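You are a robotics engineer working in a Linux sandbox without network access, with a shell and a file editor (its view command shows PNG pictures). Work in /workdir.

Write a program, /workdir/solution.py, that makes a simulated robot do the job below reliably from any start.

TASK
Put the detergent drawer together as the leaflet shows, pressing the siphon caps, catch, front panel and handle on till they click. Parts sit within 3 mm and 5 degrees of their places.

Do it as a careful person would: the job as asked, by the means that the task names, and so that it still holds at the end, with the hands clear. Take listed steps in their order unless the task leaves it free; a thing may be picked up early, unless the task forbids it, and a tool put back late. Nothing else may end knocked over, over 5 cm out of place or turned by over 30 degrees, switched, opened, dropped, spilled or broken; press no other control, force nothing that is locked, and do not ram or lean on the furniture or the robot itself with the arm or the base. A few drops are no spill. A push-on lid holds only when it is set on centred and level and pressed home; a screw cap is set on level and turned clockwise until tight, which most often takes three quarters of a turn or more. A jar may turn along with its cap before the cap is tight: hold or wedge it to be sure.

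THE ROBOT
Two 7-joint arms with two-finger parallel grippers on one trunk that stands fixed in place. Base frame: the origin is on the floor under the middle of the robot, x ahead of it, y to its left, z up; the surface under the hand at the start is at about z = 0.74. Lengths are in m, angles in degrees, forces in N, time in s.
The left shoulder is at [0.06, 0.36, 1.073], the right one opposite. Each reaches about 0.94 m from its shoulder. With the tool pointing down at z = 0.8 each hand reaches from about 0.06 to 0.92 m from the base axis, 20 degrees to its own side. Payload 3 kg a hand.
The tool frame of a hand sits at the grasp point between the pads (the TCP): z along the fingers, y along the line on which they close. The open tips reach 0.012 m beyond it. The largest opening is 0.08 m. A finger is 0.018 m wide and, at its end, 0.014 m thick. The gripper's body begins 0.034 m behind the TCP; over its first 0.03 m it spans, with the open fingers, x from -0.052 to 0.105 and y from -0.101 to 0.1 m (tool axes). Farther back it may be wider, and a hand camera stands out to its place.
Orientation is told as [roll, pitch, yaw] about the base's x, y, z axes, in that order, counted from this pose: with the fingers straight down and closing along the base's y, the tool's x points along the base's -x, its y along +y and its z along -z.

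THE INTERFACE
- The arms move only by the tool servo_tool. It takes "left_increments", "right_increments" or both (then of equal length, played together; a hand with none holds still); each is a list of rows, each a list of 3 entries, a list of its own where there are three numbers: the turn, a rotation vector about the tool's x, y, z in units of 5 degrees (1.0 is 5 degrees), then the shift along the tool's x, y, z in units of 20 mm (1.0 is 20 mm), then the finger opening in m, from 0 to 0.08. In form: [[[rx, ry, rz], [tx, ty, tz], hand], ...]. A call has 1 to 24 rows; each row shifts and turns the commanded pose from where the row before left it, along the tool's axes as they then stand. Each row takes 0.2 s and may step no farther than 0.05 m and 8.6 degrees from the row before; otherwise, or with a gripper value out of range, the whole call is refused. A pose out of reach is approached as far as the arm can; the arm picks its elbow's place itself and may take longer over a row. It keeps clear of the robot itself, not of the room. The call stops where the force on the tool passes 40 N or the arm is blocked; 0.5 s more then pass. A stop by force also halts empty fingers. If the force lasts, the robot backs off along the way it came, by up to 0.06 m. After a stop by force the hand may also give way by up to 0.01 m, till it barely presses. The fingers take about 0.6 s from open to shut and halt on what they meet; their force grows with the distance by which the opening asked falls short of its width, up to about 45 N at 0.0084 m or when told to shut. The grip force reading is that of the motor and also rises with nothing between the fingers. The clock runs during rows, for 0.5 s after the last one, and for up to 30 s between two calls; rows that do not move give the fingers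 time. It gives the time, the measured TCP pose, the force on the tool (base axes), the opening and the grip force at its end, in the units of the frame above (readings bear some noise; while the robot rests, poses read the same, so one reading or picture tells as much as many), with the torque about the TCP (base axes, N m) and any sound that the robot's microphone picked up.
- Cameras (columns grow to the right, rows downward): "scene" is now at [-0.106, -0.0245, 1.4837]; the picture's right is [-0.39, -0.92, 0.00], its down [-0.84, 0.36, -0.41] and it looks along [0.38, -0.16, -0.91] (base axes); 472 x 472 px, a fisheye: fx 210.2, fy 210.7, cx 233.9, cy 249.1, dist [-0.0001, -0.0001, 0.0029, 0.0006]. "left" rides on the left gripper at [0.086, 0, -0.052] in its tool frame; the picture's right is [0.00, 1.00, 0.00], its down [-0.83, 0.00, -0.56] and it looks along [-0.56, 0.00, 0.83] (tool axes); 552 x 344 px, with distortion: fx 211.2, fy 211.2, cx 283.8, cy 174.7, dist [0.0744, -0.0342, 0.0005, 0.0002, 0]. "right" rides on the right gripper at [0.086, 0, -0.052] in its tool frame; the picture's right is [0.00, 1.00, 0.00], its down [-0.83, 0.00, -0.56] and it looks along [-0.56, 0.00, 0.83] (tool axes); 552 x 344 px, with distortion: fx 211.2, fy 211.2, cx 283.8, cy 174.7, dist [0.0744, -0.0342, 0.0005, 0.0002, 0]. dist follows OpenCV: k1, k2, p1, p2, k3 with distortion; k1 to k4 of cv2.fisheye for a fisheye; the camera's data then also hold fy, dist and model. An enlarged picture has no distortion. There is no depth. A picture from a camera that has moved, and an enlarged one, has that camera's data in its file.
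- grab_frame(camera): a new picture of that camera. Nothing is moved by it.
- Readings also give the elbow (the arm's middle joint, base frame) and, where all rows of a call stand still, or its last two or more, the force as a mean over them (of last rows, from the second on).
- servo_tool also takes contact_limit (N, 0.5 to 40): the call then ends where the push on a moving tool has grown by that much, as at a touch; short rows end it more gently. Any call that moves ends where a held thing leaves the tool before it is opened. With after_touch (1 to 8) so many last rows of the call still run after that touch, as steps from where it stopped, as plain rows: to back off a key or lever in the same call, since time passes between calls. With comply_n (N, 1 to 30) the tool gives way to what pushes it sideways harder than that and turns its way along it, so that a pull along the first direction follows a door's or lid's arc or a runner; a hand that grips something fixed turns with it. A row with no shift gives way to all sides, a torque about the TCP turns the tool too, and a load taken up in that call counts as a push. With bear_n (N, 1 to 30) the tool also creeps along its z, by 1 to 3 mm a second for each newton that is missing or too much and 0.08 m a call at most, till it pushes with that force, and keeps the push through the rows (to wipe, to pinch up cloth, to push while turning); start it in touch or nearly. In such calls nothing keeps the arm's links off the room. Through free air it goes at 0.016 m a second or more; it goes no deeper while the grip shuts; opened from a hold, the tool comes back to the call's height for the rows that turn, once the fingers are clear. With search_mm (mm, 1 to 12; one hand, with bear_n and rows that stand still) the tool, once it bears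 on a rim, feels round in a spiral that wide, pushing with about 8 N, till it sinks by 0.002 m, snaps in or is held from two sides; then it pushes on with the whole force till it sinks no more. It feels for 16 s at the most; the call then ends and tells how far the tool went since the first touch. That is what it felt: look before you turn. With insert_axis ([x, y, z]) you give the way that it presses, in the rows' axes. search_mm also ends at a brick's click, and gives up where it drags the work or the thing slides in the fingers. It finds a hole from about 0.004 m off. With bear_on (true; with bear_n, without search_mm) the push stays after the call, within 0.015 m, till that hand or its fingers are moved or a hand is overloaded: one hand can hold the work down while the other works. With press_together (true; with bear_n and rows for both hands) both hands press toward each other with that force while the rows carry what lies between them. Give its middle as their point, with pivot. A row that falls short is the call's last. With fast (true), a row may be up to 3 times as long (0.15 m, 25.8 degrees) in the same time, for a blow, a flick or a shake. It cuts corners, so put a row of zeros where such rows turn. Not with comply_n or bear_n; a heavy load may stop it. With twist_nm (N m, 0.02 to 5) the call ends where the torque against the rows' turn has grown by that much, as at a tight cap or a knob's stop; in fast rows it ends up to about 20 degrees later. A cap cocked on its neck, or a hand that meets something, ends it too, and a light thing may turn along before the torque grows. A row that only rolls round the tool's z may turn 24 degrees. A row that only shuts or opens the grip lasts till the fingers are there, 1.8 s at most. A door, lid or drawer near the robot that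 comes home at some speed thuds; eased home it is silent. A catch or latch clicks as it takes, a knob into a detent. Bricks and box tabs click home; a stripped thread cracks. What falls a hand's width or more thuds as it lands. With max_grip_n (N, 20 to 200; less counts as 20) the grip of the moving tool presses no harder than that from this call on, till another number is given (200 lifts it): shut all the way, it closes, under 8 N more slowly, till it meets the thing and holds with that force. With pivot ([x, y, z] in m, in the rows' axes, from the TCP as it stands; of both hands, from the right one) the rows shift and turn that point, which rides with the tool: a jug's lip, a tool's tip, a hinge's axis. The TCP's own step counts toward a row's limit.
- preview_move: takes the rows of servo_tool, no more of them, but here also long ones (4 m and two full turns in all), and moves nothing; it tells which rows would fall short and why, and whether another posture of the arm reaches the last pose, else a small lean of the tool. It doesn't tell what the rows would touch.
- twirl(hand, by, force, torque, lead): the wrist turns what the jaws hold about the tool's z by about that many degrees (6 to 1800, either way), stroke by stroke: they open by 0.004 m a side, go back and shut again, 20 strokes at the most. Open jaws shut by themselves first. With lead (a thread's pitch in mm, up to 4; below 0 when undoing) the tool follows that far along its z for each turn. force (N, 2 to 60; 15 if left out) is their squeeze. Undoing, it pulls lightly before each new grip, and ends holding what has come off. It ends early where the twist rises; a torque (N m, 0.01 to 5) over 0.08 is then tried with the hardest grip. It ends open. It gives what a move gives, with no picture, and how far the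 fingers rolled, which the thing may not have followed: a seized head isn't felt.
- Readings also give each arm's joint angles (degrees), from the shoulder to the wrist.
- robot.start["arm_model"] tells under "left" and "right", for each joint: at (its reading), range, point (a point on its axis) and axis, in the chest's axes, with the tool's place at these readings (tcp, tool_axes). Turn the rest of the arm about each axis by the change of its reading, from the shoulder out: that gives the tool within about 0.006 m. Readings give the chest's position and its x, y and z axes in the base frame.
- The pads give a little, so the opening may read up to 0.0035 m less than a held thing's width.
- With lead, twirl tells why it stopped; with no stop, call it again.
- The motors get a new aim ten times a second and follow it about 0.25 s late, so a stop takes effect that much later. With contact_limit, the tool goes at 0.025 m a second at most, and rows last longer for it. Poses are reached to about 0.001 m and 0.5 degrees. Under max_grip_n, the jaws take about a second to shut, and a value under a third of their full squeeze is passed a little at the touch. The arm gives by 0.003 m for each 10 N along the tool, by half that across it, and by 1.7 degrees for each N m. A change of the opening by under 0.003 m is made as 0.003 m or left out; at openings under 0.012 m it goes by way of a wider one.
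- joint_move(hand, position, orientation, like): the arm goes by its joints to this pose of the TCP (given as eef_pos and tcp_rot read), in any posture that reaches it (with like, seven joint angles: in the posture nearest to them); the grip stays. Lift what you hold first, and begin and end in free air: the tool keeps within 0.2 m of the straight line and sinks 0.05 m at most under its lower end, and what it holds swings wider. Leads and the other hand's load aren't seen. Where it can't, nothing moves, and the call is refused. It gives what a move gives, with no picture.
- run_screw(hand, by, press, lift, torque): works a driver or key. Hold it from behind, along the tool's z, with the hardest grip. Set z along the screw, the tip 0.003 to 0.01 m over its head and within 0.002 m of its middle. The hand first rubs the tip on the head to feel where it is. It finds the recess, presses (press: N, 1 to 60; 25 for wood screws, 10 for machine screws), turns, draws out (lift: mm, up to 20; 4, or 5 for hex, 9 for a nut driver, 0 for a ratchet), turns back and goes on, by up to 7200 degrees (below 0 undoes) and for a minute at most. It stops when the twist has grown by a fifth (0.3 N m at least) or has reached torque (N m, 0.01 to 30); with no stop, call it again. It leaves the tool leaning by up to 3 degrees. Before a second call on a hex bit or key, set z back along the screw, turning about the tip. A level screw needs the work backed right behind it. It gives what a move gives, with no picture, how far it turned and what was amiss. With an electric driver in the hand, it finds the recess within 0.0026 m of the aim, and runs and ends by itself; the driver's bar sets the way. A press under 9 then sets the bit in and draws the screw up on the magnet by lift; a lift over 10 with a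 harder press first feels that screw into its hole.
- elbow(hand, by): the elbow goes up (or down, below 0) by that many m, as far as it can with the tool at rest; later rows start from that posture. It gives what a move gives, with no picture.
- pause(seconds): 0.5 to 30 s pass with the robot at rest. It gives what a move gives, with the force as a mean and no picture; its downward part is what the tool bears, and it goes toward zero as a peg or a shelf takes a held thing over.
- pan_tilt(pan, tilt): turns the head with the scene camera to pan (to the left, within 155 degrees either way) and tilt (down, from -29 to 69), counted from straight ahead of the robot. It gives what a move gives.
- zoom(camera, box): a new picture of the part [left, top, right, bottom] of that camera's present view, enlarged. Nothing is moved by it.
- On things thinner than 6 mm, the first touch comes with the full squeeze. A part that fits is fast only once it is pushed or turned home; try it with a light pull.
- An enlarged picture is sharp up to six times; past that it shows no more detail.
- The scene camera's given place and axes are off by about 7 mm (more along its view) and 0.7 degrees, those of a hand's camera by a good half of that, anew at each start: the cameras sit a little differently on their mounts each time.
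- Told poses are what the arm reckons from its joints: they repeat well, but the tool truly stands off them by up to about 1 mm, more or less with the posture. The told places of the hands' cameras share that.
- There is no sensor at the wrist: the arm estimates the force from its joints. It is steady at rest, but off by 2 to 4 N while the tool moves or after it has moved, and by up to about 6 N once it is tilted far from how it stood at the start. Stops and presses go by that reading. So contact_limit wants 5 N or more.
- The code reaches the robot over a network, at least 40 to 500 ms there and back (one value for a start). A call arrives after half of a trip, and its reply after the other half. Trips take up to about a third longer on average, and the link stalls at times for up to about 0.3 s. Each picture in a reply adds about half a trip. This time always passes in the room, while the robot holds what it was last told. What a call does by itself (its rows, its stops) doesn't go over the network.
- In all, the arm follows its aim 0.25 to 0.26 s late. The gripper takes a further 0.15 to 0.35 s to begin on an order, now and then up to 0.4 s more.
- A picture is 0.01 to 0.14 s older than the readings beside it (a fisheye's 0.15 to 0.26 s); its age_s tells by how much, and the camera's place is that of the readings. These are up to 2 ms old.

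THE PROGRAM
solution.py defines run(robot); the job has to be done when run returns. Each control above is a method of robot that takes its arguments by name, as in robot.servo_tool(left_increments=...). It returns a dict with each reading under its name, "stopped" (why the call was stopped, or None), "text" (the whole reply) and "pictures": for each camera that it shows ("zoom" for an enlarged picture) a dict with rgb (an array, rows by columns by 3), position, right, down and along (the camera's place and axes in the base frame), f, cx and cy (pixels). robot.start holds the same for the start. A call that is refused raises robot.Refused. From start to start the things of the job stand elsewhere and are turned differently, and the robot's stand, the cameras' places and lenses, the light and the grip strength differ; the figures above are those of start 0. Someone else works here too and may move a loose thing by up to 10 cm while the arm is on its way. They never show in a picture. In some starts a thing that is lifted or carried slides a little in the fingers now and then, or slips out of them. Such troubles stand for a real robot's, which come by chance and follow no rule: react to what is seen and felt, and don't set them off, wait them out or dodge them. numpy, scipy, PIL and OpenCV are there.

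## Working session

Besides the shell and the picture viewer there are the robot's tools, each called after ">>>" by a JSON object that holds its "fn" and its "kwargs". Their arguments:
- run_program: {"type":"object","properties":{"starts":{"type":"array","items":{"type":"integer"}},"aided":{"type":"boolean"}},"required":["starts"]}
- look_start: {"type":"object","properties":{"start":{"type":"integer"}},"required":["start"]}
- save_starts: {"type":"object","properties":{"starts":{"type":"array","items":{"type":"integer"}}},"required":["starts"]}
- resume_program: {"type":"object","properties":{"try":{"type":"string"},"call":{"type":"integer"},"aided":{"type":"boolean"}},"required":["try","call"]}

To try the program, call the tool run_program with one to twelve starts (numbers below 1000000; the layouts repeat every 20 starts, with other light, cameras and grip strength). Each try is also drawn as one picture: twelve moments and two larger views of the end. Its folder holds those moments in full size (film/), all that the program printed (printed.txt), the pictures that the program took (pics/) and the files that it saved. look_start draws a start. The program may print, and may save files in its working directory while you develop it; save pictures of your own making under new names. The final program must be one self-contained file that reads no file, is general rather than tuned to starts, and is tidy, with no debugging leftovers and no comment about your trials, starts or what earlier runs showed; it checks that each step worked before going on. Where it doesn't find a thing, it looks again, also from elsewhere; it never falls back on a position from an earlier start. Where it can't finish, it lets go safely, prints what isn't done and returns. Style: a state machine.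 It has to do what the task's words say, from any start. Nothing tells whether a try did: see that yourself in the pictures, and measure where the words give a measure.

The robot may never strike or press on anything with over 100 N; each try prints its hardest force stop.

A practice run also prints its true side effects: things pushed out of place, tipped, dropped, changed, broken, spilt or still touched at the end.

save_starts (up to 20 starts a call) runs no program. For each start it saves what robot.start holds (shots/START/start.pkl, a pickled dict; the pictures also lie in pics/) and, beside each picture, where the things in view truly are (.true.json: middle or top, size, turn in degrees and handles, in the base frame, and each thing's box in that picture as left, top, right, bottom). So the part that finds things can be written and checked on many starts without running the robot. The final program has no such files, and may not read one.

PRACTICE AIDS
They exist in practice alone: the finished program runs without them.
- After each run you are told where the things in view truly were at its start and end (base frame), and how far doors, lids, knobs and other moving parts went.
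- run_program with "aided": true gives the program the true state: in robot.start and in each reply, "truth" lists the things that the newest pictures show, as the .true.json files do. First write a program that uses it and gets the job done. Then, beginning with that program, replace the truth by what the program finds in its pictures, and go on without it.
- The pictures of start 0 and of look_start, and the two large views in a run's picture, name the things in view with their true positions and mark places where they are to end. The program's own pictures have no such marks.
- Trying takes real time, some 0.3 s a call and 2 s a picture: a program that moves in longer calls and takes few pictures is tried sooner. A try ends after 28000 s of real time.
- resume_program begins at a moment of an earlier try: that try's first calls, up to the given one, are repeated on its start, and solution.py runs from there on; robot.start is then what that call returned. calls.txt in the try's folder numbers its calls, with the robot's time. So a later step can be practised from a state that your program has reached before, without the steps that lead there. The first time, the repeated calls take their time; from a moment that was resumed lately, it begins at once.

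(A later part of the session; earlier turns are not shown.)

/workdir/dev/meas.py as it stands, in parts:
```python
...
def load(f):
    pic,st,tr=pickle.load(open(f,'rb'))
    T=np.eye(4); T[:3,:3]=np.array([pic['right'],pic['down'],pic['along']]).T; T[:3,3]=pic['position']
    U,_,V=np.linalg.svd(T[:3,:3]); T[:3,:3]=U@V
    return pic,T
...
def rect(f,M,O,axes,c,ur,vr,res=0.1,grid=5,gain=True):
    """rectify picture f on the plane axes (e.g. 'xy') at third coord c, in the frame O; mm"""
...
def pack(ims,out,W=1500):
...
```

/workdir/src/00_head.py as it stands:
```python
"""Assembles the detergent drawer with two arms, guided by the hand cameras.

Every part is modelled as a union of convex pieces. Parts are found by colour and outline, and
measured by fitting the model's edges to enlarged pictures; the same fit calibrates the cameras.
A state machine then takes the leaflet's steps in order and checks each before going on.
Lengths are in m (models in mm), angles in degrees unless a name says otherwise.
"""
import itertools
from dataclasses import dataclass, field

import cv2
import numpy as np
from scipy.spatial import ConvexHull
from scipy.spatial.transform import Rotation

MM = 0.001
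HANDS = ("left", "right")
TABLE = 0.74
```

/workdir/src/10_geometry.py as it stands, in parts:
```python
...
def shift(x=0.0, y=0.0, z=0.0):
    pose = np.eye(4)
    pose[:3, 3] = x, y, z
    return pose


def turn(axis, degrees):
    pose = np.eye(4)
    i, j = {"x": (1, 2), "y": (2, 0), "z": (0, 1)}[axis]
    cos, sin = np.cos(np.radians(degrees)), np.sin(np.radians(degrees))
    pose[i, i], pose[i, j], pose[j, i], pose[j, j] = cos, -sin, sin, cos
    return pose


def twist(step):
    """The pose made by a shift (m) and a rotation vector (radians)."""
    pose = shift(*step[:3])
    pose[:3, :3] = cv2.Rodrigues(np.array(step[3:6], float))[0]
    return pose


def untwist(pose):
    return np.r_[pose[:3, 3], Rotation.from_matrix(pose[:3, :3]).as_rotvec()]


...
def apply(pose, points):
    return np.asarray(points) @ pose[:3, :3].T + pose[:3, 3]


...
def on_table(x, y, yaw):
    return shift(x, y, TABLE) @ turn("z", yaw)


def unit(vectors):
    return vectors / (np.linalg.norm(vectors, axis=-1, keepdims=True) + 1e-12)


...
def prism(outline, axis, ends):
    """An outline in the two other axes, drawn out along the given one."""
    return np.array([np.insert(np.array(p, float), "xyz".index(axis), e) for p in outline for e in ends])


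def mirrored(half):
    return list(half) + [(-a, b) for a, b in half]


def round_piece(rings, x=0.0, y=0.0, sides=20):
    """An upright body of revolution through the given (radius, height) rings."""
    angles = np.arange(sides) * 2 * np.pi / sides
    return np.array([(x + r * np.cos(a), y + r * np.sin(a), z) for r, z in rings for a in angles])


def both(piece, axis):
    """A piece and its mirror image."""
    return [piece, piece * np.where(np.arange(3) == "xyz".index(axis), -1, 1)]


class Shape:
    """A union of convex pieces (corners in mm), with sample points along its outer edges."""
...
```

View /tmp/a.png

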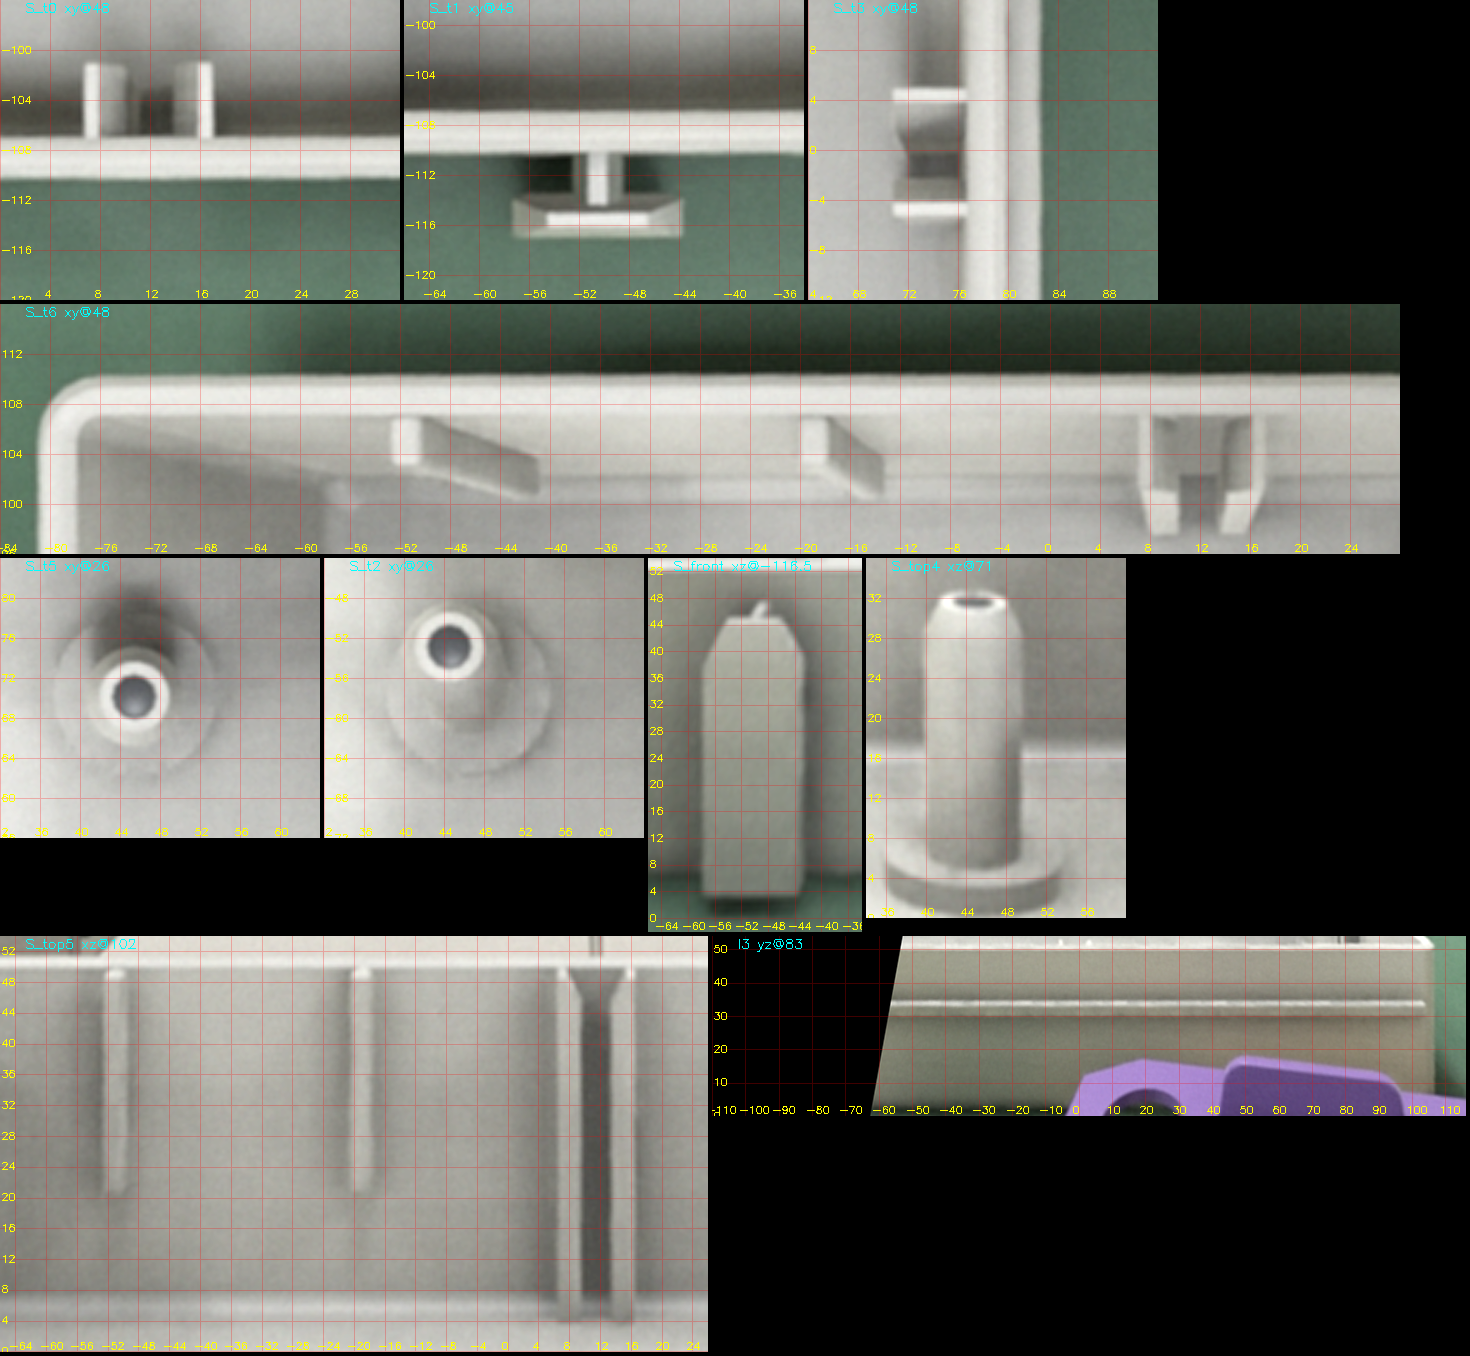

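```bash
cd /workdir && cat > /tmp/r.py <<'EOF'
exec(open('/workdir/dev/meas.py').read())
c=pickle.load(open('/workdir/dev/cal1.pkl','rb')); d='/workdir/runs/005_start1/'; B=c['B']; M=c['left']
ims=[rect(d+'B0.pkl',M,B,'xy',10,(-120,120),(-85,85),0.35,10),
rect(d+'LFf.pkl',M,B,'xz',-56.5,(-110,-10),(6,78),0.2,5*2),
rect(d+'SDf.pkl',M,B,'xz',-56.5,(20,96),(6,78),0.2,10),
rect(d+'B2.pkl',M,B,'xz',-1.5,(-112,112),(6,78),0.25,10),
rect(d+'LDf.pkl',M,B,'xz',-1.5,(-28,28),(6,78),0.2,4*2),
rect(d+'B1.pkl',M,B,'xz',52,(-100,100),(6,90),0.25,10),
rect(d+'FPt.pkl',M,B,'xy',60,(-70,70),(45,72),0.2,5),
rect(d+'B4.pkl',M,B,'xz',66,(25,100),(6,90),0.25,10),
rect(d+'LDt.pkl',M,B,'xy',56,(-24,24),(-10,10),0.1,4),
]
pack(ims,'/tmp/a.png',1600)
EOF
python3 /tmp/r.py
```

```text
(no output)
```

View /tmp/a.png

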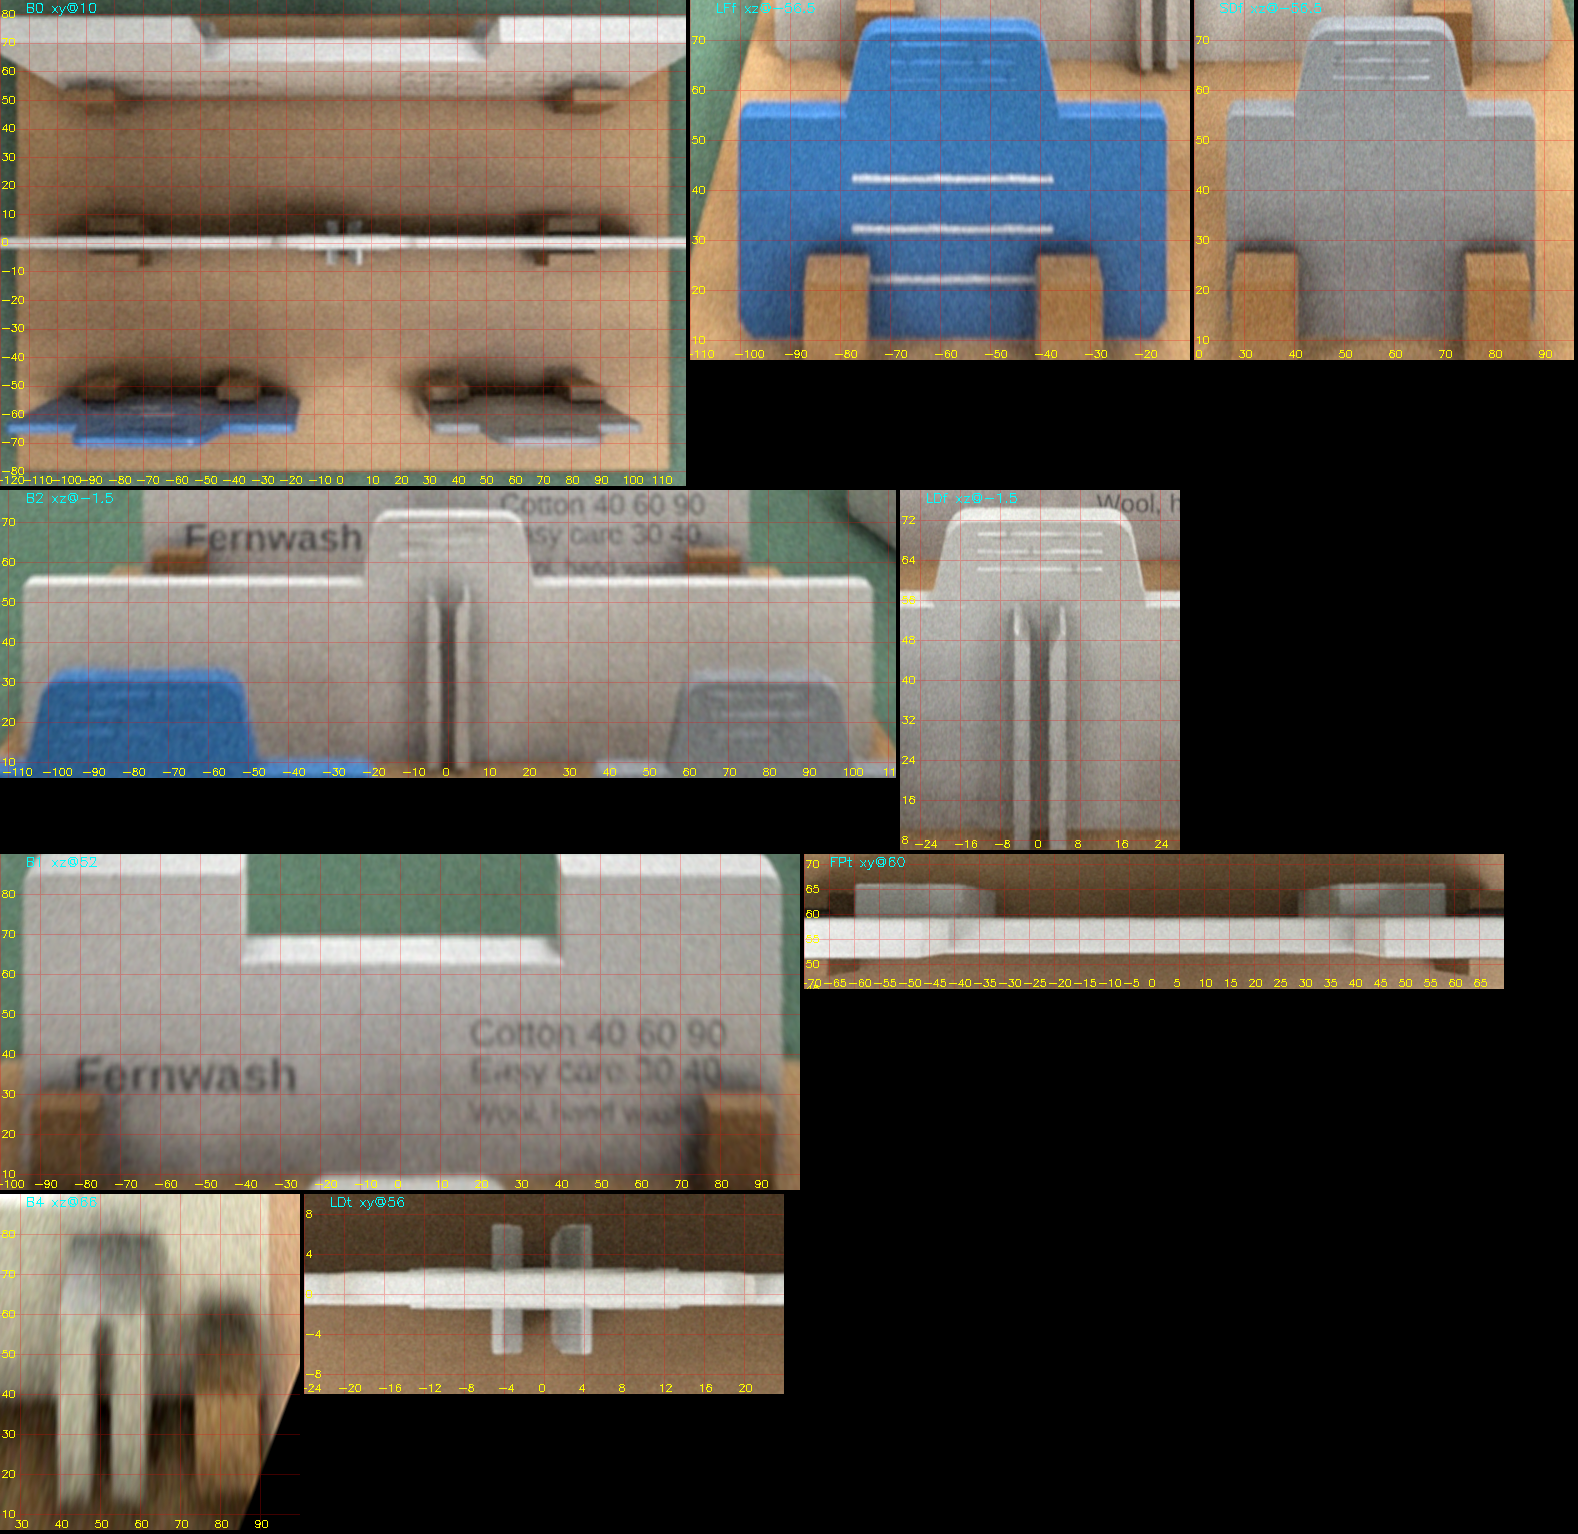

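```bash
cd /workdir && cat > /tmp/r.py <<'EOF'
exec(open('/workdir/dev/meas.py').read())
c=pickle.load(open('/workdir/dev/cal1.pkl','rb')); d='/workdir/runs/005_start1/'; M=c['right']
I=on_table(0.587,-0.227,-108); H=on_table(0.593,-0.348,-85); K=on_table(0.499,-0.39,-56); C=on_table(0.542,-0.309,-77)
ims=[rect(d+'I0.pkl',M,I@turn('z',90),'xy',46,(-56,56),(-34,34),0.2,10),
rect(d+'I3.pkl',M,I,'yz',30,(-56,56),(-2,50),0.2,10),
rect(d+'I3.pkl',M,I,'yz',1.5,(-26,26),(40,66),0.15,5),
rect(d+'I1.pkl',M,I,'xz',-32,(-36,36),(-2,50),0.2,10),
rect(d+'H5.pkl',M,H,'xy',28,(-50,50),(-20,18),0.15,5),
rect(d+'H1.pkl',M,H,'xz',2,(-50,50),(-2,32),0.15,5),
rect(d+'H1.pkl',M,H,'xz',-14.5,(-50,50),(8,32),0.15,5),
rect(d+'H3.pkl',M,H,'yz',46,(-6,20),(-2,32),0.1,4),
rect(d+'K1.pkl',M,K,'xz',-8,(-18,18),(-2,36),0.1,4),
rect(d+'K0.pkl',M,K,'yz',-14,(-12,12),(-2,36),0.1,4),
rect(d+'K0.pkl',M,K,'xy',27,(-18,18),(-12,12),0.1,4),
rect(d+'C1.pkl',M,C,'xz',0,(-14,14),(-6,40),0.1,4),
]
pack(ims,'/tmp/a.png',1600)
EOF
python3 /tmp/r.py
```

```text
(no output)
```

View /tmp/a.png

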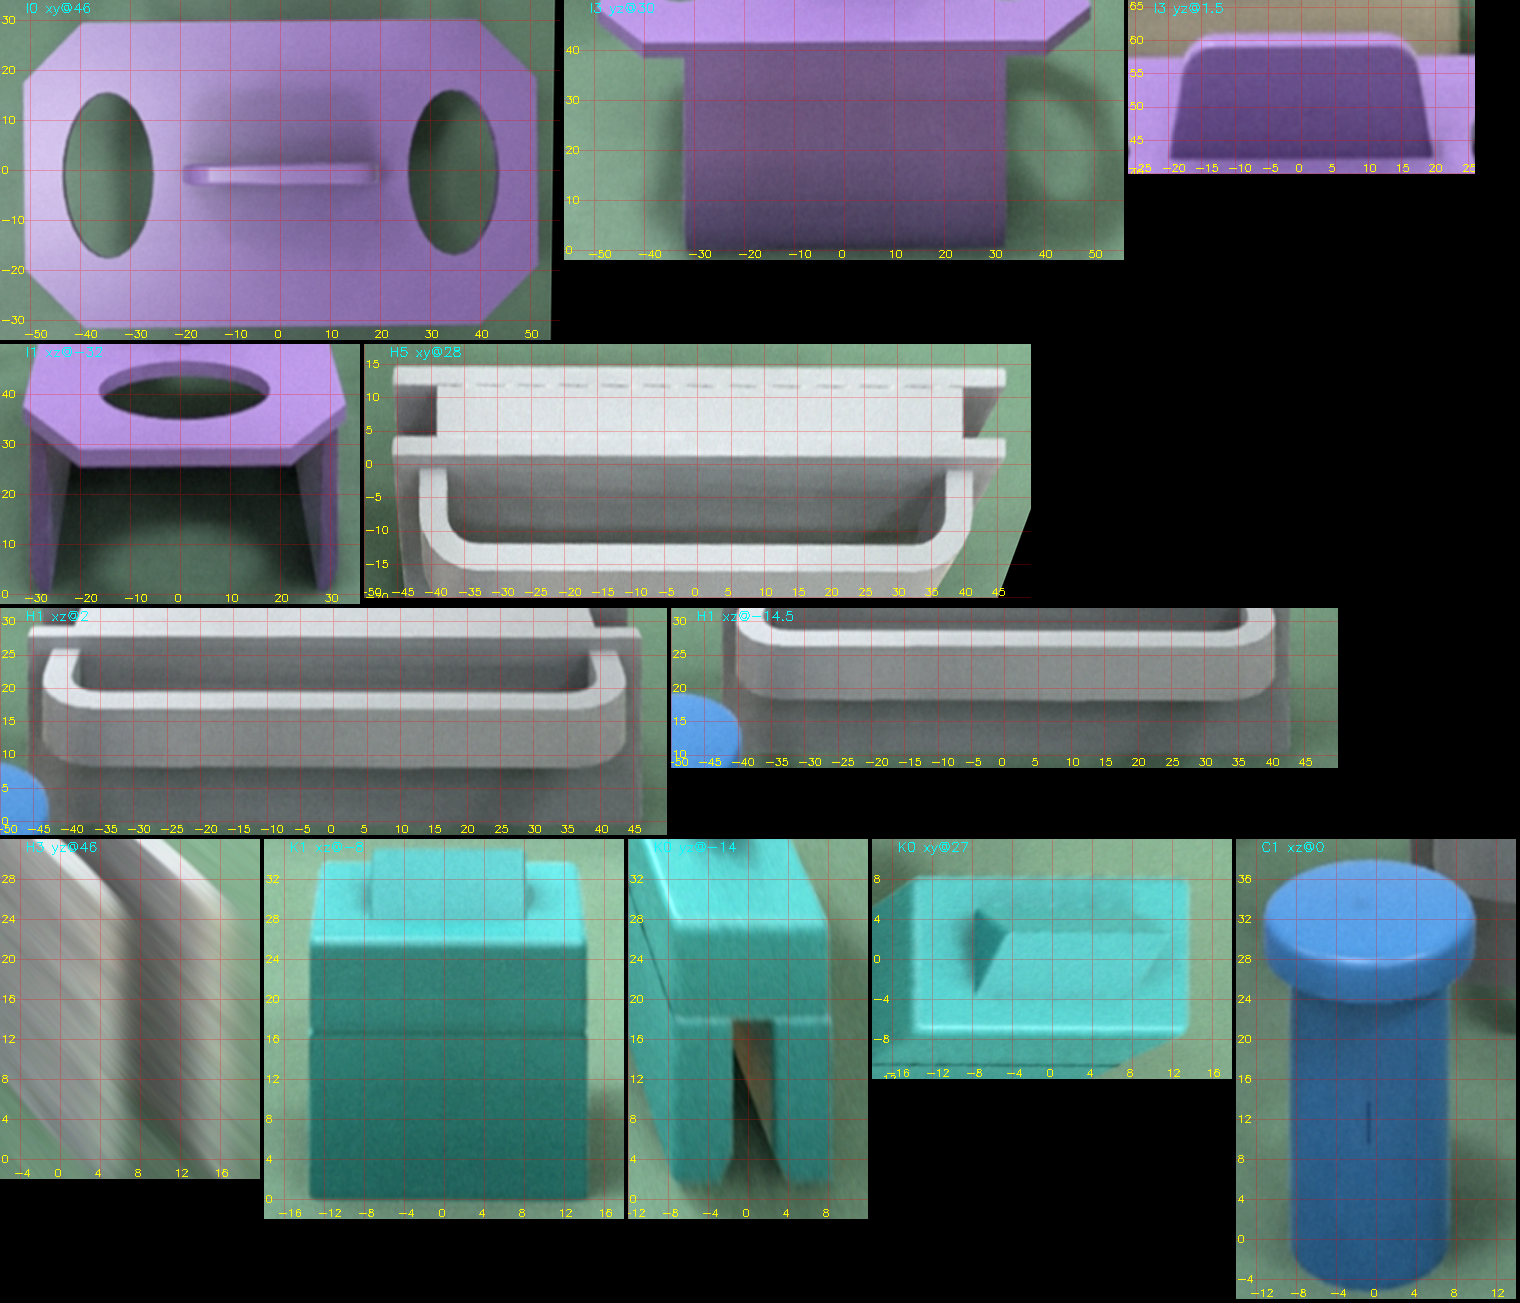

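```bash
cd /workdir && cat > src/20_parts.py <<'EOF'


# ---------------------------------------------------------------- the parts

# Colours as (log red/green, log blue/green), counted from white.
WHITE, MAT, WOOD = (0.0, 0.0), (-0.23, -0.15), (0.22, -0.32)
BLUE, TEAL, PURPLE = (-0.6, 0.38), (-0.8, 0.0), (0.22, 0.47)


def slot_ribs(depth_axis, depth, low, high, at=0.0):
    """Two upright ribs with a flared 4 mm slot between them."""
    half = [(2, low), (5, low), (5, high), (4, high), (2, high - 5)]
    return [prism([(at + side * a, z) for a, z in half], depth_axis, depth) for side in (-1, 1)]


def grip_tab(base, low, high):
    return mirrored([(base, low), (base - 2.3, high - 4), (base - 3.7, high - 1.2), (base - 6.8, high)])


def shell_shape():
    pieces = [box((-77, 77), (-107, 107), (0, 3))]
    pieces += both(box((77, 80), (-105, 105), (0, 50)), "x") + both(box((-75, 75), (107, 110), (0, 50)), "y")
    corner = prism([(75, 107), (77, 105), (80, 105), (79.5, 107.3), (77.3, 109.5), (75, 110)], "z", (0, 50))
    pieces += [p for c in both(corner, "x") for p in both(c, "y")]
    pieces += both(box((80, 83.4), (-90, 107), (30, 34)), "x")
    for side in (-1, 1):
        pieces += slot_ribs("y", (side * 101, side * 107), 3, 48, at=12)
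        pieces += slot_ribs("x", (side * 71, side * 77), 3, 48)
        pieces.append(box((side * 50 - 2, side * 50 + 2), (-114, -110), (4, 42)))
        head = mirrored([(7, 4), (7, 38), (4, 44)])
        pieces.append(prism([(side * 50 + a, z) for a, z in head], "y", (-116.6, -113.8)))
        pieces.append(box((side * 16.2 - 36.1, side * 16.2 - 33.9), (103, 107), (20, 48)))
    for y in (70, -55):
        pieces += [round_piece([(8.5, 3), (8.5, 5)], 45, y, 12), round_piece([(5, 5), (5, 27), (3.5, 31)], 45, y, 12)]
    return Shape(pieces, WHITE, 3.0)


def plate_pieces(half, tab):
    body = mirrored([(half - 3, 0), (half, 4), (half, 43.5), (half - 1.5, 45)])
    return [prism(body, "y", (-1.5, 1.5)), prism(grip_tab(tab, 45, 62), "y", (-1.5, 1.5))]


def panel_shape():
    pieces = [prism(mirrored([(91, 0), (95, 4), (95, 53)]), "y", (-3.5, 3.5))]
    pieces += both(prism([(39.5, 53), (95, 53), (95, 72), (93.8, 74.8), (91, 76), (39.5, 76)], "y", (-3.5, 3.5)), "x")
    for channel in ((40, 47.5), (52.5, 60)):
        pieces += both(box(channel, (3.5, 10.3), (4, 48)), "x")
    return Shape(pieces, WHITE, 3.0)


def insert_shape():
    top = mirrored([(19, -52), (31, -40), (31, 40), (19, 52)])
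    pieces = [prism(top, "z", (39, 42)), prism(grip_tab(19.5, 42, 60), "x", (-2, 2))]
    return Shape(pieces + both(box((26.8, 30), (-32, 32), (0, 39)), "x"), PURPLE)


def handle_shape():
    pieces = [box((-46, 46), (12, 14.5), (0, 28)), box((-46, 46), (1.5, 4), (0, 28)), box((-39, 39), (4, 12), (5, 28))]
    pieces += [box((-33, 33), (-14.5, -10.5), (18, 26))] + both(box((37, 41), (-6.5, 1.5), (18, 26)), "x")
    for bend in ([(33, -14.5), (36, -13.9), (38.7, -12.2), (35.8, -9.3), (33, -10.5)],
                 [(38.7, -12.2), (40.4, -9.5), (41, -6.5), (37, -6.5), (35.8, -9.3)]):
        pieces += both(prism(bend, "z", (18, 26)), "x")
    return Shape(pieces, WHITE)


def catch_shape():
    leg = prism([(3.6, 0), (8, 0), (8, 17), (2, 17), (2, 3.5)], "x", (-14, 14))
    ridge = prism([(-4, 27), (4, 27), (0, 31)], "x", (-8, 8))
    return Shape(both(leg, "y") + [box((-14, 14), (-8, 8), (17, 27)), ridge], TEAL, 1.2)


def holder_shape():
    jaws = []
    for x, y, half, inner, high in ((-58, -55, 24, 2, 24), (57.5, -55, 23, 2, 24), (0, 0, 75, 2, 24), (0, 55, 83, 4, 34)):
        for a, b in itertools.product((-1, 1), repeat=2):
            jaws.append(box((x + a * half - 6, x + a * half + 6), (y + b * inner, y + b * (inner + 5)), (10, high)))
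    return Shape([box((-115, 115), (-80, 80), (0, 10))], WOOD, 4.0, unsure=jaws)


SHAPES = {
    "shell": shell_shape(),
    "holder": holder_shape(),
    "long divider": Shape(plate_pieces(106.5, 21) + slot_ribs("y", (-6.5, 6.5), 0, 44), WHITE, 3.0),
    "short divider": Shape(plate_pieces(31, 17), WHITE),
    "flap": Shape(plate_pieces(43, 21.5), BLUE),
    "cap": Shape([round_piece([(8, 0), (8, 29)], sides=28), round_piece([(10.5, 29), (10.5, 33)], sides=28)], BLUE, 1.5),
    "insert": insert_shape(),
    "catch": catch_shape(),
    "panel": panel_shape(),
    "handle": handle_shape(),
}

# Where the flat parts stand in their holder, in its frame.
IN_HOLDER = {
    "long divider": shift(0, 0, 0.01),
    "short divider": shift(0.0575, -0.055, 0.01),
    "flap": shift(-0.058, -0.055, 0.01),
    "panel": shift(0, 0.055, 0.01),
}


@dataclass(eq=False)
class Body:
    """A shape at a pose in the base frame."""
    shape: Shape
    pose: np.ndarray

    def centre(self):
        return apply(self.pose, self.shape.middle)

    def corners(self):
        return apply(self.pose, self.shape.corners)

    def hides(self, points, eye, margin=-0.15 * MM):
        back = inv(self.pose)
        return self.shape.hides(apply(back, points), apply(back, eye), margin)

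    def distance(self, points):
        return self.shape.distance(apply(inv(self.pose), points))
EOF
cat > src/30_views.py <<'EOF'


# ---------------------------------------------------------------- pictures and edge fitting

@dataclass(eq=False)
class Lens:
    """What has been learnt about one camera: its mount's error, focal error and colour cast."""
    error: np.ndarray = field(default_factory=lambda: np.zeros(7))
    cast: np.ndarray = field(default_factory=lambda: np.zeros(2))


LENS_SPREAD = np.array([4 * MM] * 3 + [0.007] * 3 + [0.003])


def likeness(chroma, colour):
    """From 0 to 1: how well each chroma value fits a colour, which shade makes paler."""
    colour = np.array(colour, np.float32)
    size = float(colour @ colour)
    share = np.clip(chroma @ colour / size, 0.7, 1.8)[..., None] if size > 0.1 else 1.0
    spread = 0.11 + 0.09 * size ** 0.5
    return np.exp(-0.5 * ((chroma - share * colour) ** 2).sum(-1) / spread ** 2)


class View:
    """One picture of a hand camera, with what is needed to project into it."""

    def __init__(self, picture, lens, hidden_by=()):
        self.lens, self.hidden_by = lens, list(hidden_by)
        self.rgb = np.asarray(picture["rgb"])
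        self.size = np.array(self.rgb.shape[1::-1])
        self.told = shift(*picture["position"])
        axes = np.array([picture["right"], picture["down"], picture["along"]], float).T
        self.told[:3, :3] = Rotation.from_matrix(axes).as_matrix()
        self.f, self.middle = float(picture["f"]), np.array([picture["cx"], picture["cy"]], float)
        self.bend = tuple(picture.get("dist", (0.0, 0.0))[:2])
        self.smooth = cv2.GaussianBlur(self.rgb.astype(np.float32), (0, 0), 0.8) + 8

    def pose(self):
        return self.told @ twist(self.lens.error)

    def chroma(self, colours):
        return np.log(colours[..., ::2] / colours[..., 1:2]) - self.lens.cast.astype(np.float32)

    def project(self, points):
        """Pixels and depths of points in the base frame."""
        local = apply(inv(self.pose()), points)
        flat = local[..., :2] / np.maximum(local[..., 2:], 1e-3)
        square = np.minimum((flat ** 2).sum(-1, keepdims=True), 2.2)
        flat = flat * (1 + self.bend[0] * square + self.bend[1] * square ** 2)
        return flat * self.f * (1 + self.lens.error[6]) + self.middle, local[..., 2]

    def inside(self, pixels, margin=0):
        return ((pixels >= margin) & (pixels <= self.size - 1 - margin)).all(-1)

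    def sample(self, pixels, image=None):
        pixels = pixels.astype(np.float32)
        image = self.smooth if image is None else image
        return cv2.remap(image, pixels[..., 0], pixels[..., 1], cv2.INTER_LINEAR, borderMode=cv2.BORDER_REPLICATE)


class Trace:
    """A body's visible edge points in one view, each with the picture's edges found across it."""
    PEAKS = 4

    def __init__(self, view, body, others, reach, most=400):
        self.view, self.body = view, body
        shape, eye = body.shape, view.pose()[:3, 3]
        toward = unit(apply(inv(body.pose), eye) - shape.points)
        facing = np.stack([(shape.one * toward).sum(1), (shape.two * toward).sum(1)], 1)
        rim = (facing > 0).sum(1) == 1
        world = apply(body.pose, shape.points)
        pixels, depth = view.project(world)
        keep = (rim | (shape.sharp & (facing > 0).all(1))) & view.inside(pixels, 4) & (depth > 0.02)
        keep = np.flatnonzero(keep & (np.abs((shape.tangents * toward).sum(1)) < 0.95))
        thinning = max(1.0, len(keep) / (2 * most))
        keep = keep[np.arange(0, len(keep) - 0.5, thinning).astype(int)]
        keep = keep[~body.hides(world[keep], eye)]
        for other in others:
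            if other is not body:
                keep = keep[~other.hides(world[keep], eye)]
        for other in view.hidden_by:
            keep = keep[~other.hides(world[keep], eye, 1.5 * MM)]
        self.count, self.index = len(keep), keep
        self.world, self.pixels, self.rim = world[keep], pixels[keep], rim[keep]
        self.scale = view.f / depth[keep]
        self.length = shape.step * thinning
        if self.count:
            self._search(facing[keep], reach)

    def _search(self, facing, reach):
        view, shape, axes = self.view, self.body.shape, self.body.pose[:3, :3]
        one, two = shape.one[self.index] @ axes.T, shape.two[self.index] @ axes.T
        first = np.where(self.rim, facing[:, 0] > 0, one[:, 2] > two[:, 2])[:, None]
        main, other = np.where(first, one, two), np.where(first, two, one)
        along = view.project(self.world + shape.tangents[self.index] @ axes.T * MM)[0] - self.pixels
        outward = unit(other - main * (main * other).sum(1, keepdims=True))
        normal = unit(along[:, ::-1] * (1, -1))
        side = ((view.project(self.world + outward * MM)[0] - self.pixels) * normal).sum(1, keepdims=True)
        self.normal = np.where(side < 0, -normal, normal)

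        span = int(np.clip(reach * np.median(self.scale), 3, 90)) + 4
        across = np.arange(-span, span + 1.0)
        line = self.pixels[:, None] + self.normal[:, None] * across[:, None]
        stride = along * np.where(shape.sharp[self.index], 0.4, 0.2)[:, None] * shape.step / MM
        colours = np.mean([view.sample(line + k * stride[:, None]) for k in (-1, -0.5, 0, 0.5, 1)], 0)
        slope = colours[:, 2:] - colours[:, :-2]
        steep = np.linalg.norm(slope, axis=2)
        before, here, after = steep[:, 1:-3], steep[:, 2:-2], steep[:, 3:-1]
        peak = (here > before) & (here >= after) & view.inside(line[:, 3:-3], 2)
        offset = across[3:-3] + 0.5 * (after - before) / np.maximum(2 * here - before - after, 1e-6)

        own = likeness(view.chroma(colours), shape.colour)
        darker = np.log(colours[:, 1:-5].sum(2) / colours[:, 5:-1].sum(2))
        lit = (main[:, 2] > 0.7) & (~self.rim | (shape.colour == WHITE))
        contrast = np.where(lit[:, None], np.maximum(darker, -0.15 * darker), 0.8 * np.abs(darker))
        contrast = contrast + self.rim[:, None] * 0.4 * np.maximum(own[:, :-6] - own[:, 6:], 0)
        fitting = np.maximum(own[:, :-6], own[:, 1:-5])
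        strength = peak * np.minimum(1, 0.1 + 2 * fitting) * contrast ** 2 / (contrast ** 2 + 0.08 ** 2)
        strength *= 0.5 + 0.5 * contrast / (contrast + 0.25)
        best = np.argsort(-strength, axis=1)[:, :self.PEAKS + span // 12]
        self.strength = np.take_along_axis(strength, best, 1)
        self.offset = np.where(self.strength > 0, np.take_along_axis(offset, best, 1), 1e3)
        self.noise = np.hypot(0.5, 0.3 * MM * self.scale)

    def gradients(self):
        """Pixels that each edge moves for a step of the body (base axes) and of the lens."""
        camera = self.view.pose()
        local = apply(inv(camera), self.world)
        radial = (self.normal * local[:, :2]).sum(1)
        pull = np.c_[self.normal, -radial / local[:, 2]] * self.scale[:, None]
        force = pull @ camera[:3, :3].T
        by_body = np.c_[force, np.cross(self.world - self.body.centre(), force)]
        return by_body, np.c_[-pull, -np.cross(local, pull), radial * self.scale]

    def matches(self, moved=0.0, slack=0.0):
        """The weight and offset of the best edge near each point, after it has moved by so many pixels."""
        width = np.hypot(self.noise * 1.3, slack * self.scale)[:, None]
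        rest = self.offset - np.asarray(moved)[..., None]
        weight = self.strength * np.exp(-0.5 * (rest / width) ** 2)
        total = weight.sum(-1) + 1e-9
        return weight.max(-1), (weight * rest).sum(-1) / total

    def trust(self):
        return min(1.0, self.length / 0.012) / self.noise ** 2


def nudged(body, step):
    """The body's pose after a shift and a turn about its centre, both in base axes."""
    about = shift(*body.centre())
    return about @ twist(step) @ inv(about) @ body.pose


def offset_from(body, pose):
    """The step that leads from the given pose to the body's."""
    about = shift(*apply(pose, body.shape.middle))
    return untwist(inv(about) @ body.pose @ inv(pose) @ about)


def spread(across, up, tilt, yaw):
    """How far a pose may be off: sideways and upward in mm, tilted and turned in degrees."""
    return np.r_[np.array([across, across, up]) * MM, np.radians([tilt, tilt, yaw])]


def traces_of(body, views, others, reach):
    return [t for t in (Trace(v, body, others, reach) for v in views) if t.count >= 5]


def edge_score(body, views, others=()):
    """The share of the body's visible edges that the pictures show, and their length."""
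    traces = traces_of(body, views, others, 1.5 * MM)
    length = sum(t.count * t.length for t in traces)
    return sum(t.matches()[0].sum() * t.length for t in traces) / max(length, 1e-6), length


def fit(body, views, doubt, others=(), tries=40):
    """Moves the body to where its edges suit the views best, within the doubt. Returns the edge score."""
    start = body.pose.copy()
    reach = 2 * (doubt[:3].max() + doubt[3:].max() * body.shape.radius * 0.7)
    random = np.random.default_rng(0)
    for count, slacks in ((tries, np.geomspace(max(reach / 5, 0.4 * MM), 0.3 * MM, 9)), (1, (0.6 * MM, 0.3 * MM, 0, 0)), (1, (0, 0))):
        traces = traces_of(body, views, others, reach if count > 1 else 2.5 * MM)
        if not traces:
            return 0.0
        slopes = [t.gradients()[0] * doubt for t in traces]
        done = offset_from(body, start) / doubt
        steps = random.normal(size=(count, 6)) * (np.arange(count) > 0)[:, None]
        for slack in slacks:
            normal, target, gain = np.tile(np.eye(6), (count, 1, 1)), -(done + steps), 0.0
            for trace, slope in zip(traces, slopes):
                weight, rest = trace.matches(steps @ slope.T, slack)
                gain = gain + weight.sum(1) * trace.length / 0.012
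                weight = weight * trace.trust()
                normal += (weight @ (slope[:, :, None] * slope[:, None]).reshape(-1, 36)).reshape(-1, 6, 6)
                target += (weight * rest) @ slope
            steps = steps + np.linalg.solve(normal, target[..., None])[..., 0]
        best = np.argmax(gain - 0.05 * ((done + steps) ** 2).sum(1))
        body.pose = nudged(body, steps[best] * doubt)
    return edge_score(body, views, others)[0]


def adjust(doubts, views, others=(), slacks=(3 * MM, 2 * MM, 1 * MM, 0.5 * MM, 0, 0), wobble=0.4 * MM):
    """Fits the bodies and the lenses together. Each view may stand off its told place by the wobble."""
    bodies, lenses = list(doubts), list(dict.fromkeys(v.lens for v in views))
    starts = [b.pose.copy() for b in bodies]
    scales = np.concatenate([doubts[b] for b in bodies] + [LENS_SPREAD] * len(lenses) + [np.full(3 * len(views), wobble)])
    at_lens = 6 * len(bodies)
    at_view = at_lens + 7 * len(lenses)
    for slack in slacks:
        done = np.concatenate([offset_from(b, s) for b, s in zip(bodies, starts)] + [k.error for k in lenses]
                              + [np.zeros(3 * len(views))]) / scales
        traces, slopes = [], []
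        for i, body in enumerate(bodies):
            for trace in traces_of(body, views, list(others) + bodies, 2.5 * slack + 2 * MM):
                by_body, by_lens = trace.gradients()
                j, k = at_lens + 7 * lenses.index(trace.view.lens), at_view + 3 * views.index(trace.view)
                slope = np.zeros((trace.count, len(scales)))
                slope[:, 6 * i:6 * i + 6], slope[:, j:j + 7], slope[:, k:k + 3] = by_body, by_lens, by_lens[:, :3]
                traces.append(trace)
                slopes.append(slope * scales)
        step = np.zeros(len(scales))
        for _ in range(5):
            normal, target = np.eye(len(scales)), -(done + step)
            for trace, slope in zip(traces, slopes):
                weight, rest = trace.matches(slope @ step, slack)
                normal += slope.T @ (slope * (weight * trace.trust())[:, None])
                target += slope.T @ (weight * trace.trust() * rest)
            step += np.linalg.solve(normal, target)
        step *= scales
        for i, body in enumerate(bodies):
            body.pose = nudged(body, step[6 * i:6 * i + 6])
        for i, lens in enumerate(lenses):
            lens.error = lens.error + step[at_lens + 7 * i:at_lens + 7 * i + 7]
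EOF
cat > dev/core.py <<'EOF'
import pickle,glob,time,sys,os,json
for _f in sorted(glob.glob('/workdir/src/[0-8]*.py')): exec(compile(open(_f).read(),_f,'exec'))
np.set_printoptions(precision=2,suppress=True,linewidth=200)
def overlay(view,bodies,scale=1,label=''):
    im=cv2.resize(view.rgb,None,fx=scale,fy=scale,interpolation=cv2.INTER_CUBIC)
    for b in bodies:
        t=Trace(view,b,bodies,1.5*MM,most=3000)
        if not t.count: continue
        w,_=t.matches()
        for p,a in zip(t.pixels,w):
            x,y=np.round((p+0.5)*scale-0.5).astype(int); im[y:y+1+(scale>1.2),x:x+2]=(0,255,0) if a>0.3 else (255,0,0)
    cv2.putText(im,label,(3,12),0,0.45,(255,255,0),1)
    return im
def pack(ims,out,W=1660):
    rows=[[]];w=0
    for i in ims:
        if w+i.shape[1]>W and rows[-1]: rows.append([]);w=0
        rows[-1].append(i);w+=i.shape[1]
    H=sum(max(i.shape[0] for i in r) for r in rows); W=max(sum(i.shape[1] for i in r) for r in rows); M=np.zeros((H,W,3),np.uint8);y=0
    for r in rows:
        x=0
        for i in r: M[y:y+i.shape[0],x:x+i.shape[1]]=i;x+=i.shape[1]
        y+=max(i.shape[0] for i in r)
    cv2.imwrite(out,M[...,::-1])
def show(T):
    return '[%.1f %.1f %.1f | %.2f %.2f %.2f]'%(*(T[:3,3]*1000),*Rotation.from_matrix(T[:3,:3]).as_euler('xyz',degrees=True))
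EOF
cat > dev/cal1.py <<'EOF'
exec(open('/workdir/dev/core.py').read())
d='/workdir/runs/005_start1/'
L={h:Lens() for h in HANDS}
st=pickle.load(open('/workdir/shots/1/start.pkl','rb'))
for h in HANDS:
    v=View(st['pictures'][h],L[h]); c=v.chroma(v.smooth); m=(c[...,0]<-0.12)&(c[...,1]<0); L[h].cast=np.median(c[m],0)-MAT
V={}
for f in glob.glob(d+'*.pkl'):
    n=os.path.basename(f)[:-4]; h='left' if n[0] in 'BLF' or n.startswith('SD') else 'right'
    V[n]=View(pickle.load(open(f,'rb'))[0],L[h])
B={'shell':on_table(0.546,-0.047,-92)@shift(0,0.0035,0),'holder':on_table(0.578,0.221,-105),'insert':on_table(0.587,-0.227,-108),'handle':on_table(0.593,-0.348,-85),'catch':on_table(0.499,-0.39,-56),'cap':on_table(0.542,-0.309,-77)}
for k,T in IN_HOLDER.items(): B[k]=B['holder']@T
B={k:Body(SHAPES[k],T) for k,T in B.items()}
P0={k:b.pose.copy() for k,b in B.items()}
t=time.time()
adjust({b:spread(1,0.05 if k not in IN_HOLDER else .2,0.05 if k not in IN_HOLDER else 1,1) for k,b in B.items()},list(V.values()))
print(time.time()-t)
for h in HANDS: print(h,L[h].error*1000,L[h].cast)
for k,b in B.items(): print(k,show(inv(P0[k])@b.pose),edge_score(b,list(V.values()),list(B.values())), show(inv(B['holder'].pose)@b.pose) if k in IN_HOLDER else '')
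pickle.dump(({h:L[h].error for h in HANDS},{k:b.pose for k,b in B.items()}),open('/workdir/dev/cal2.pkl','wb'))
if len(sys.argv)>1: pack([overlay(V[n],list(B.values()),1,n) for n in sys.argv[1:]],'/tmp/a.png')
EOF
python3 dev/cal1.py S_y70 S_front S_t5 B1 B4 I2 H3 K0 C1
```

```text
4.47308611869812
left [ 3.65  0.92 -1.78  7.41 -4.58 -6.26 -2.51] [-0.01 -0.01]
right [-0.09 -2.23  2.13 -3.84  7.96  4.03 -1.82] [-0.01 -0.02]
shell [0.2 0.2 0.1 | 0.01 0.08 0.27] (np.float64(0.41573070434233994), 19.2464625) 
holder [-1.0 -0.2 -0.2 | 0.07 0.11 -0.44] (np.float64(0.5212805676307949), 7.372) 
insert [0.9 0.3 0.2 | 0.00 0.00 0.59] (np.float64(0.4336375880900382), 5.966) 
handle [0.5 0.0 -0.0 | -0.07 -0.01 -0.13] (np.float64(0.6156579258614168), 6.37) 
catch [0.5 0.4 -0.0 | 0.01 -0.00 0.25] (np.float64(0.4158709537657346), 1.8803999999999998) 
cap [0.2 -0.3 -0.1 | 0.01 -0.00 -0.04] (np.float64(0.5836063909812695), 1.5630000000000002) 
long divider [-1.0 0.1 0.1 | 0.41 0.07 -0.47] (np.float64(0.5448599183644398), 10.398) [-0.1 0.4 10.4 | 0.34 -0.04 -0.04]
short divider [-1.3 -0.8 0.2 | -0.00 -0.02 -0.45] (np.float64(0.4648096788480404), 2.99) [57.6 -55.1 10.6 | -0.07 -0.13 -0.01]
flap [-1.2 0.5 0.2 | 0.31 0.12 -0.40] (np.float64(0.43155727357280027), 3.6540000000000004) [-57.8 -54.7 10.4 | 0.25 0.02 0.04]
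panel [-0.6 0.4 0.5 | 0.39 0.07 -0.47] (np.float64(0.5131867618740549), 8.475) [-0.1 55.6 10.7 | 0.33 -0.04 -0.04]
```

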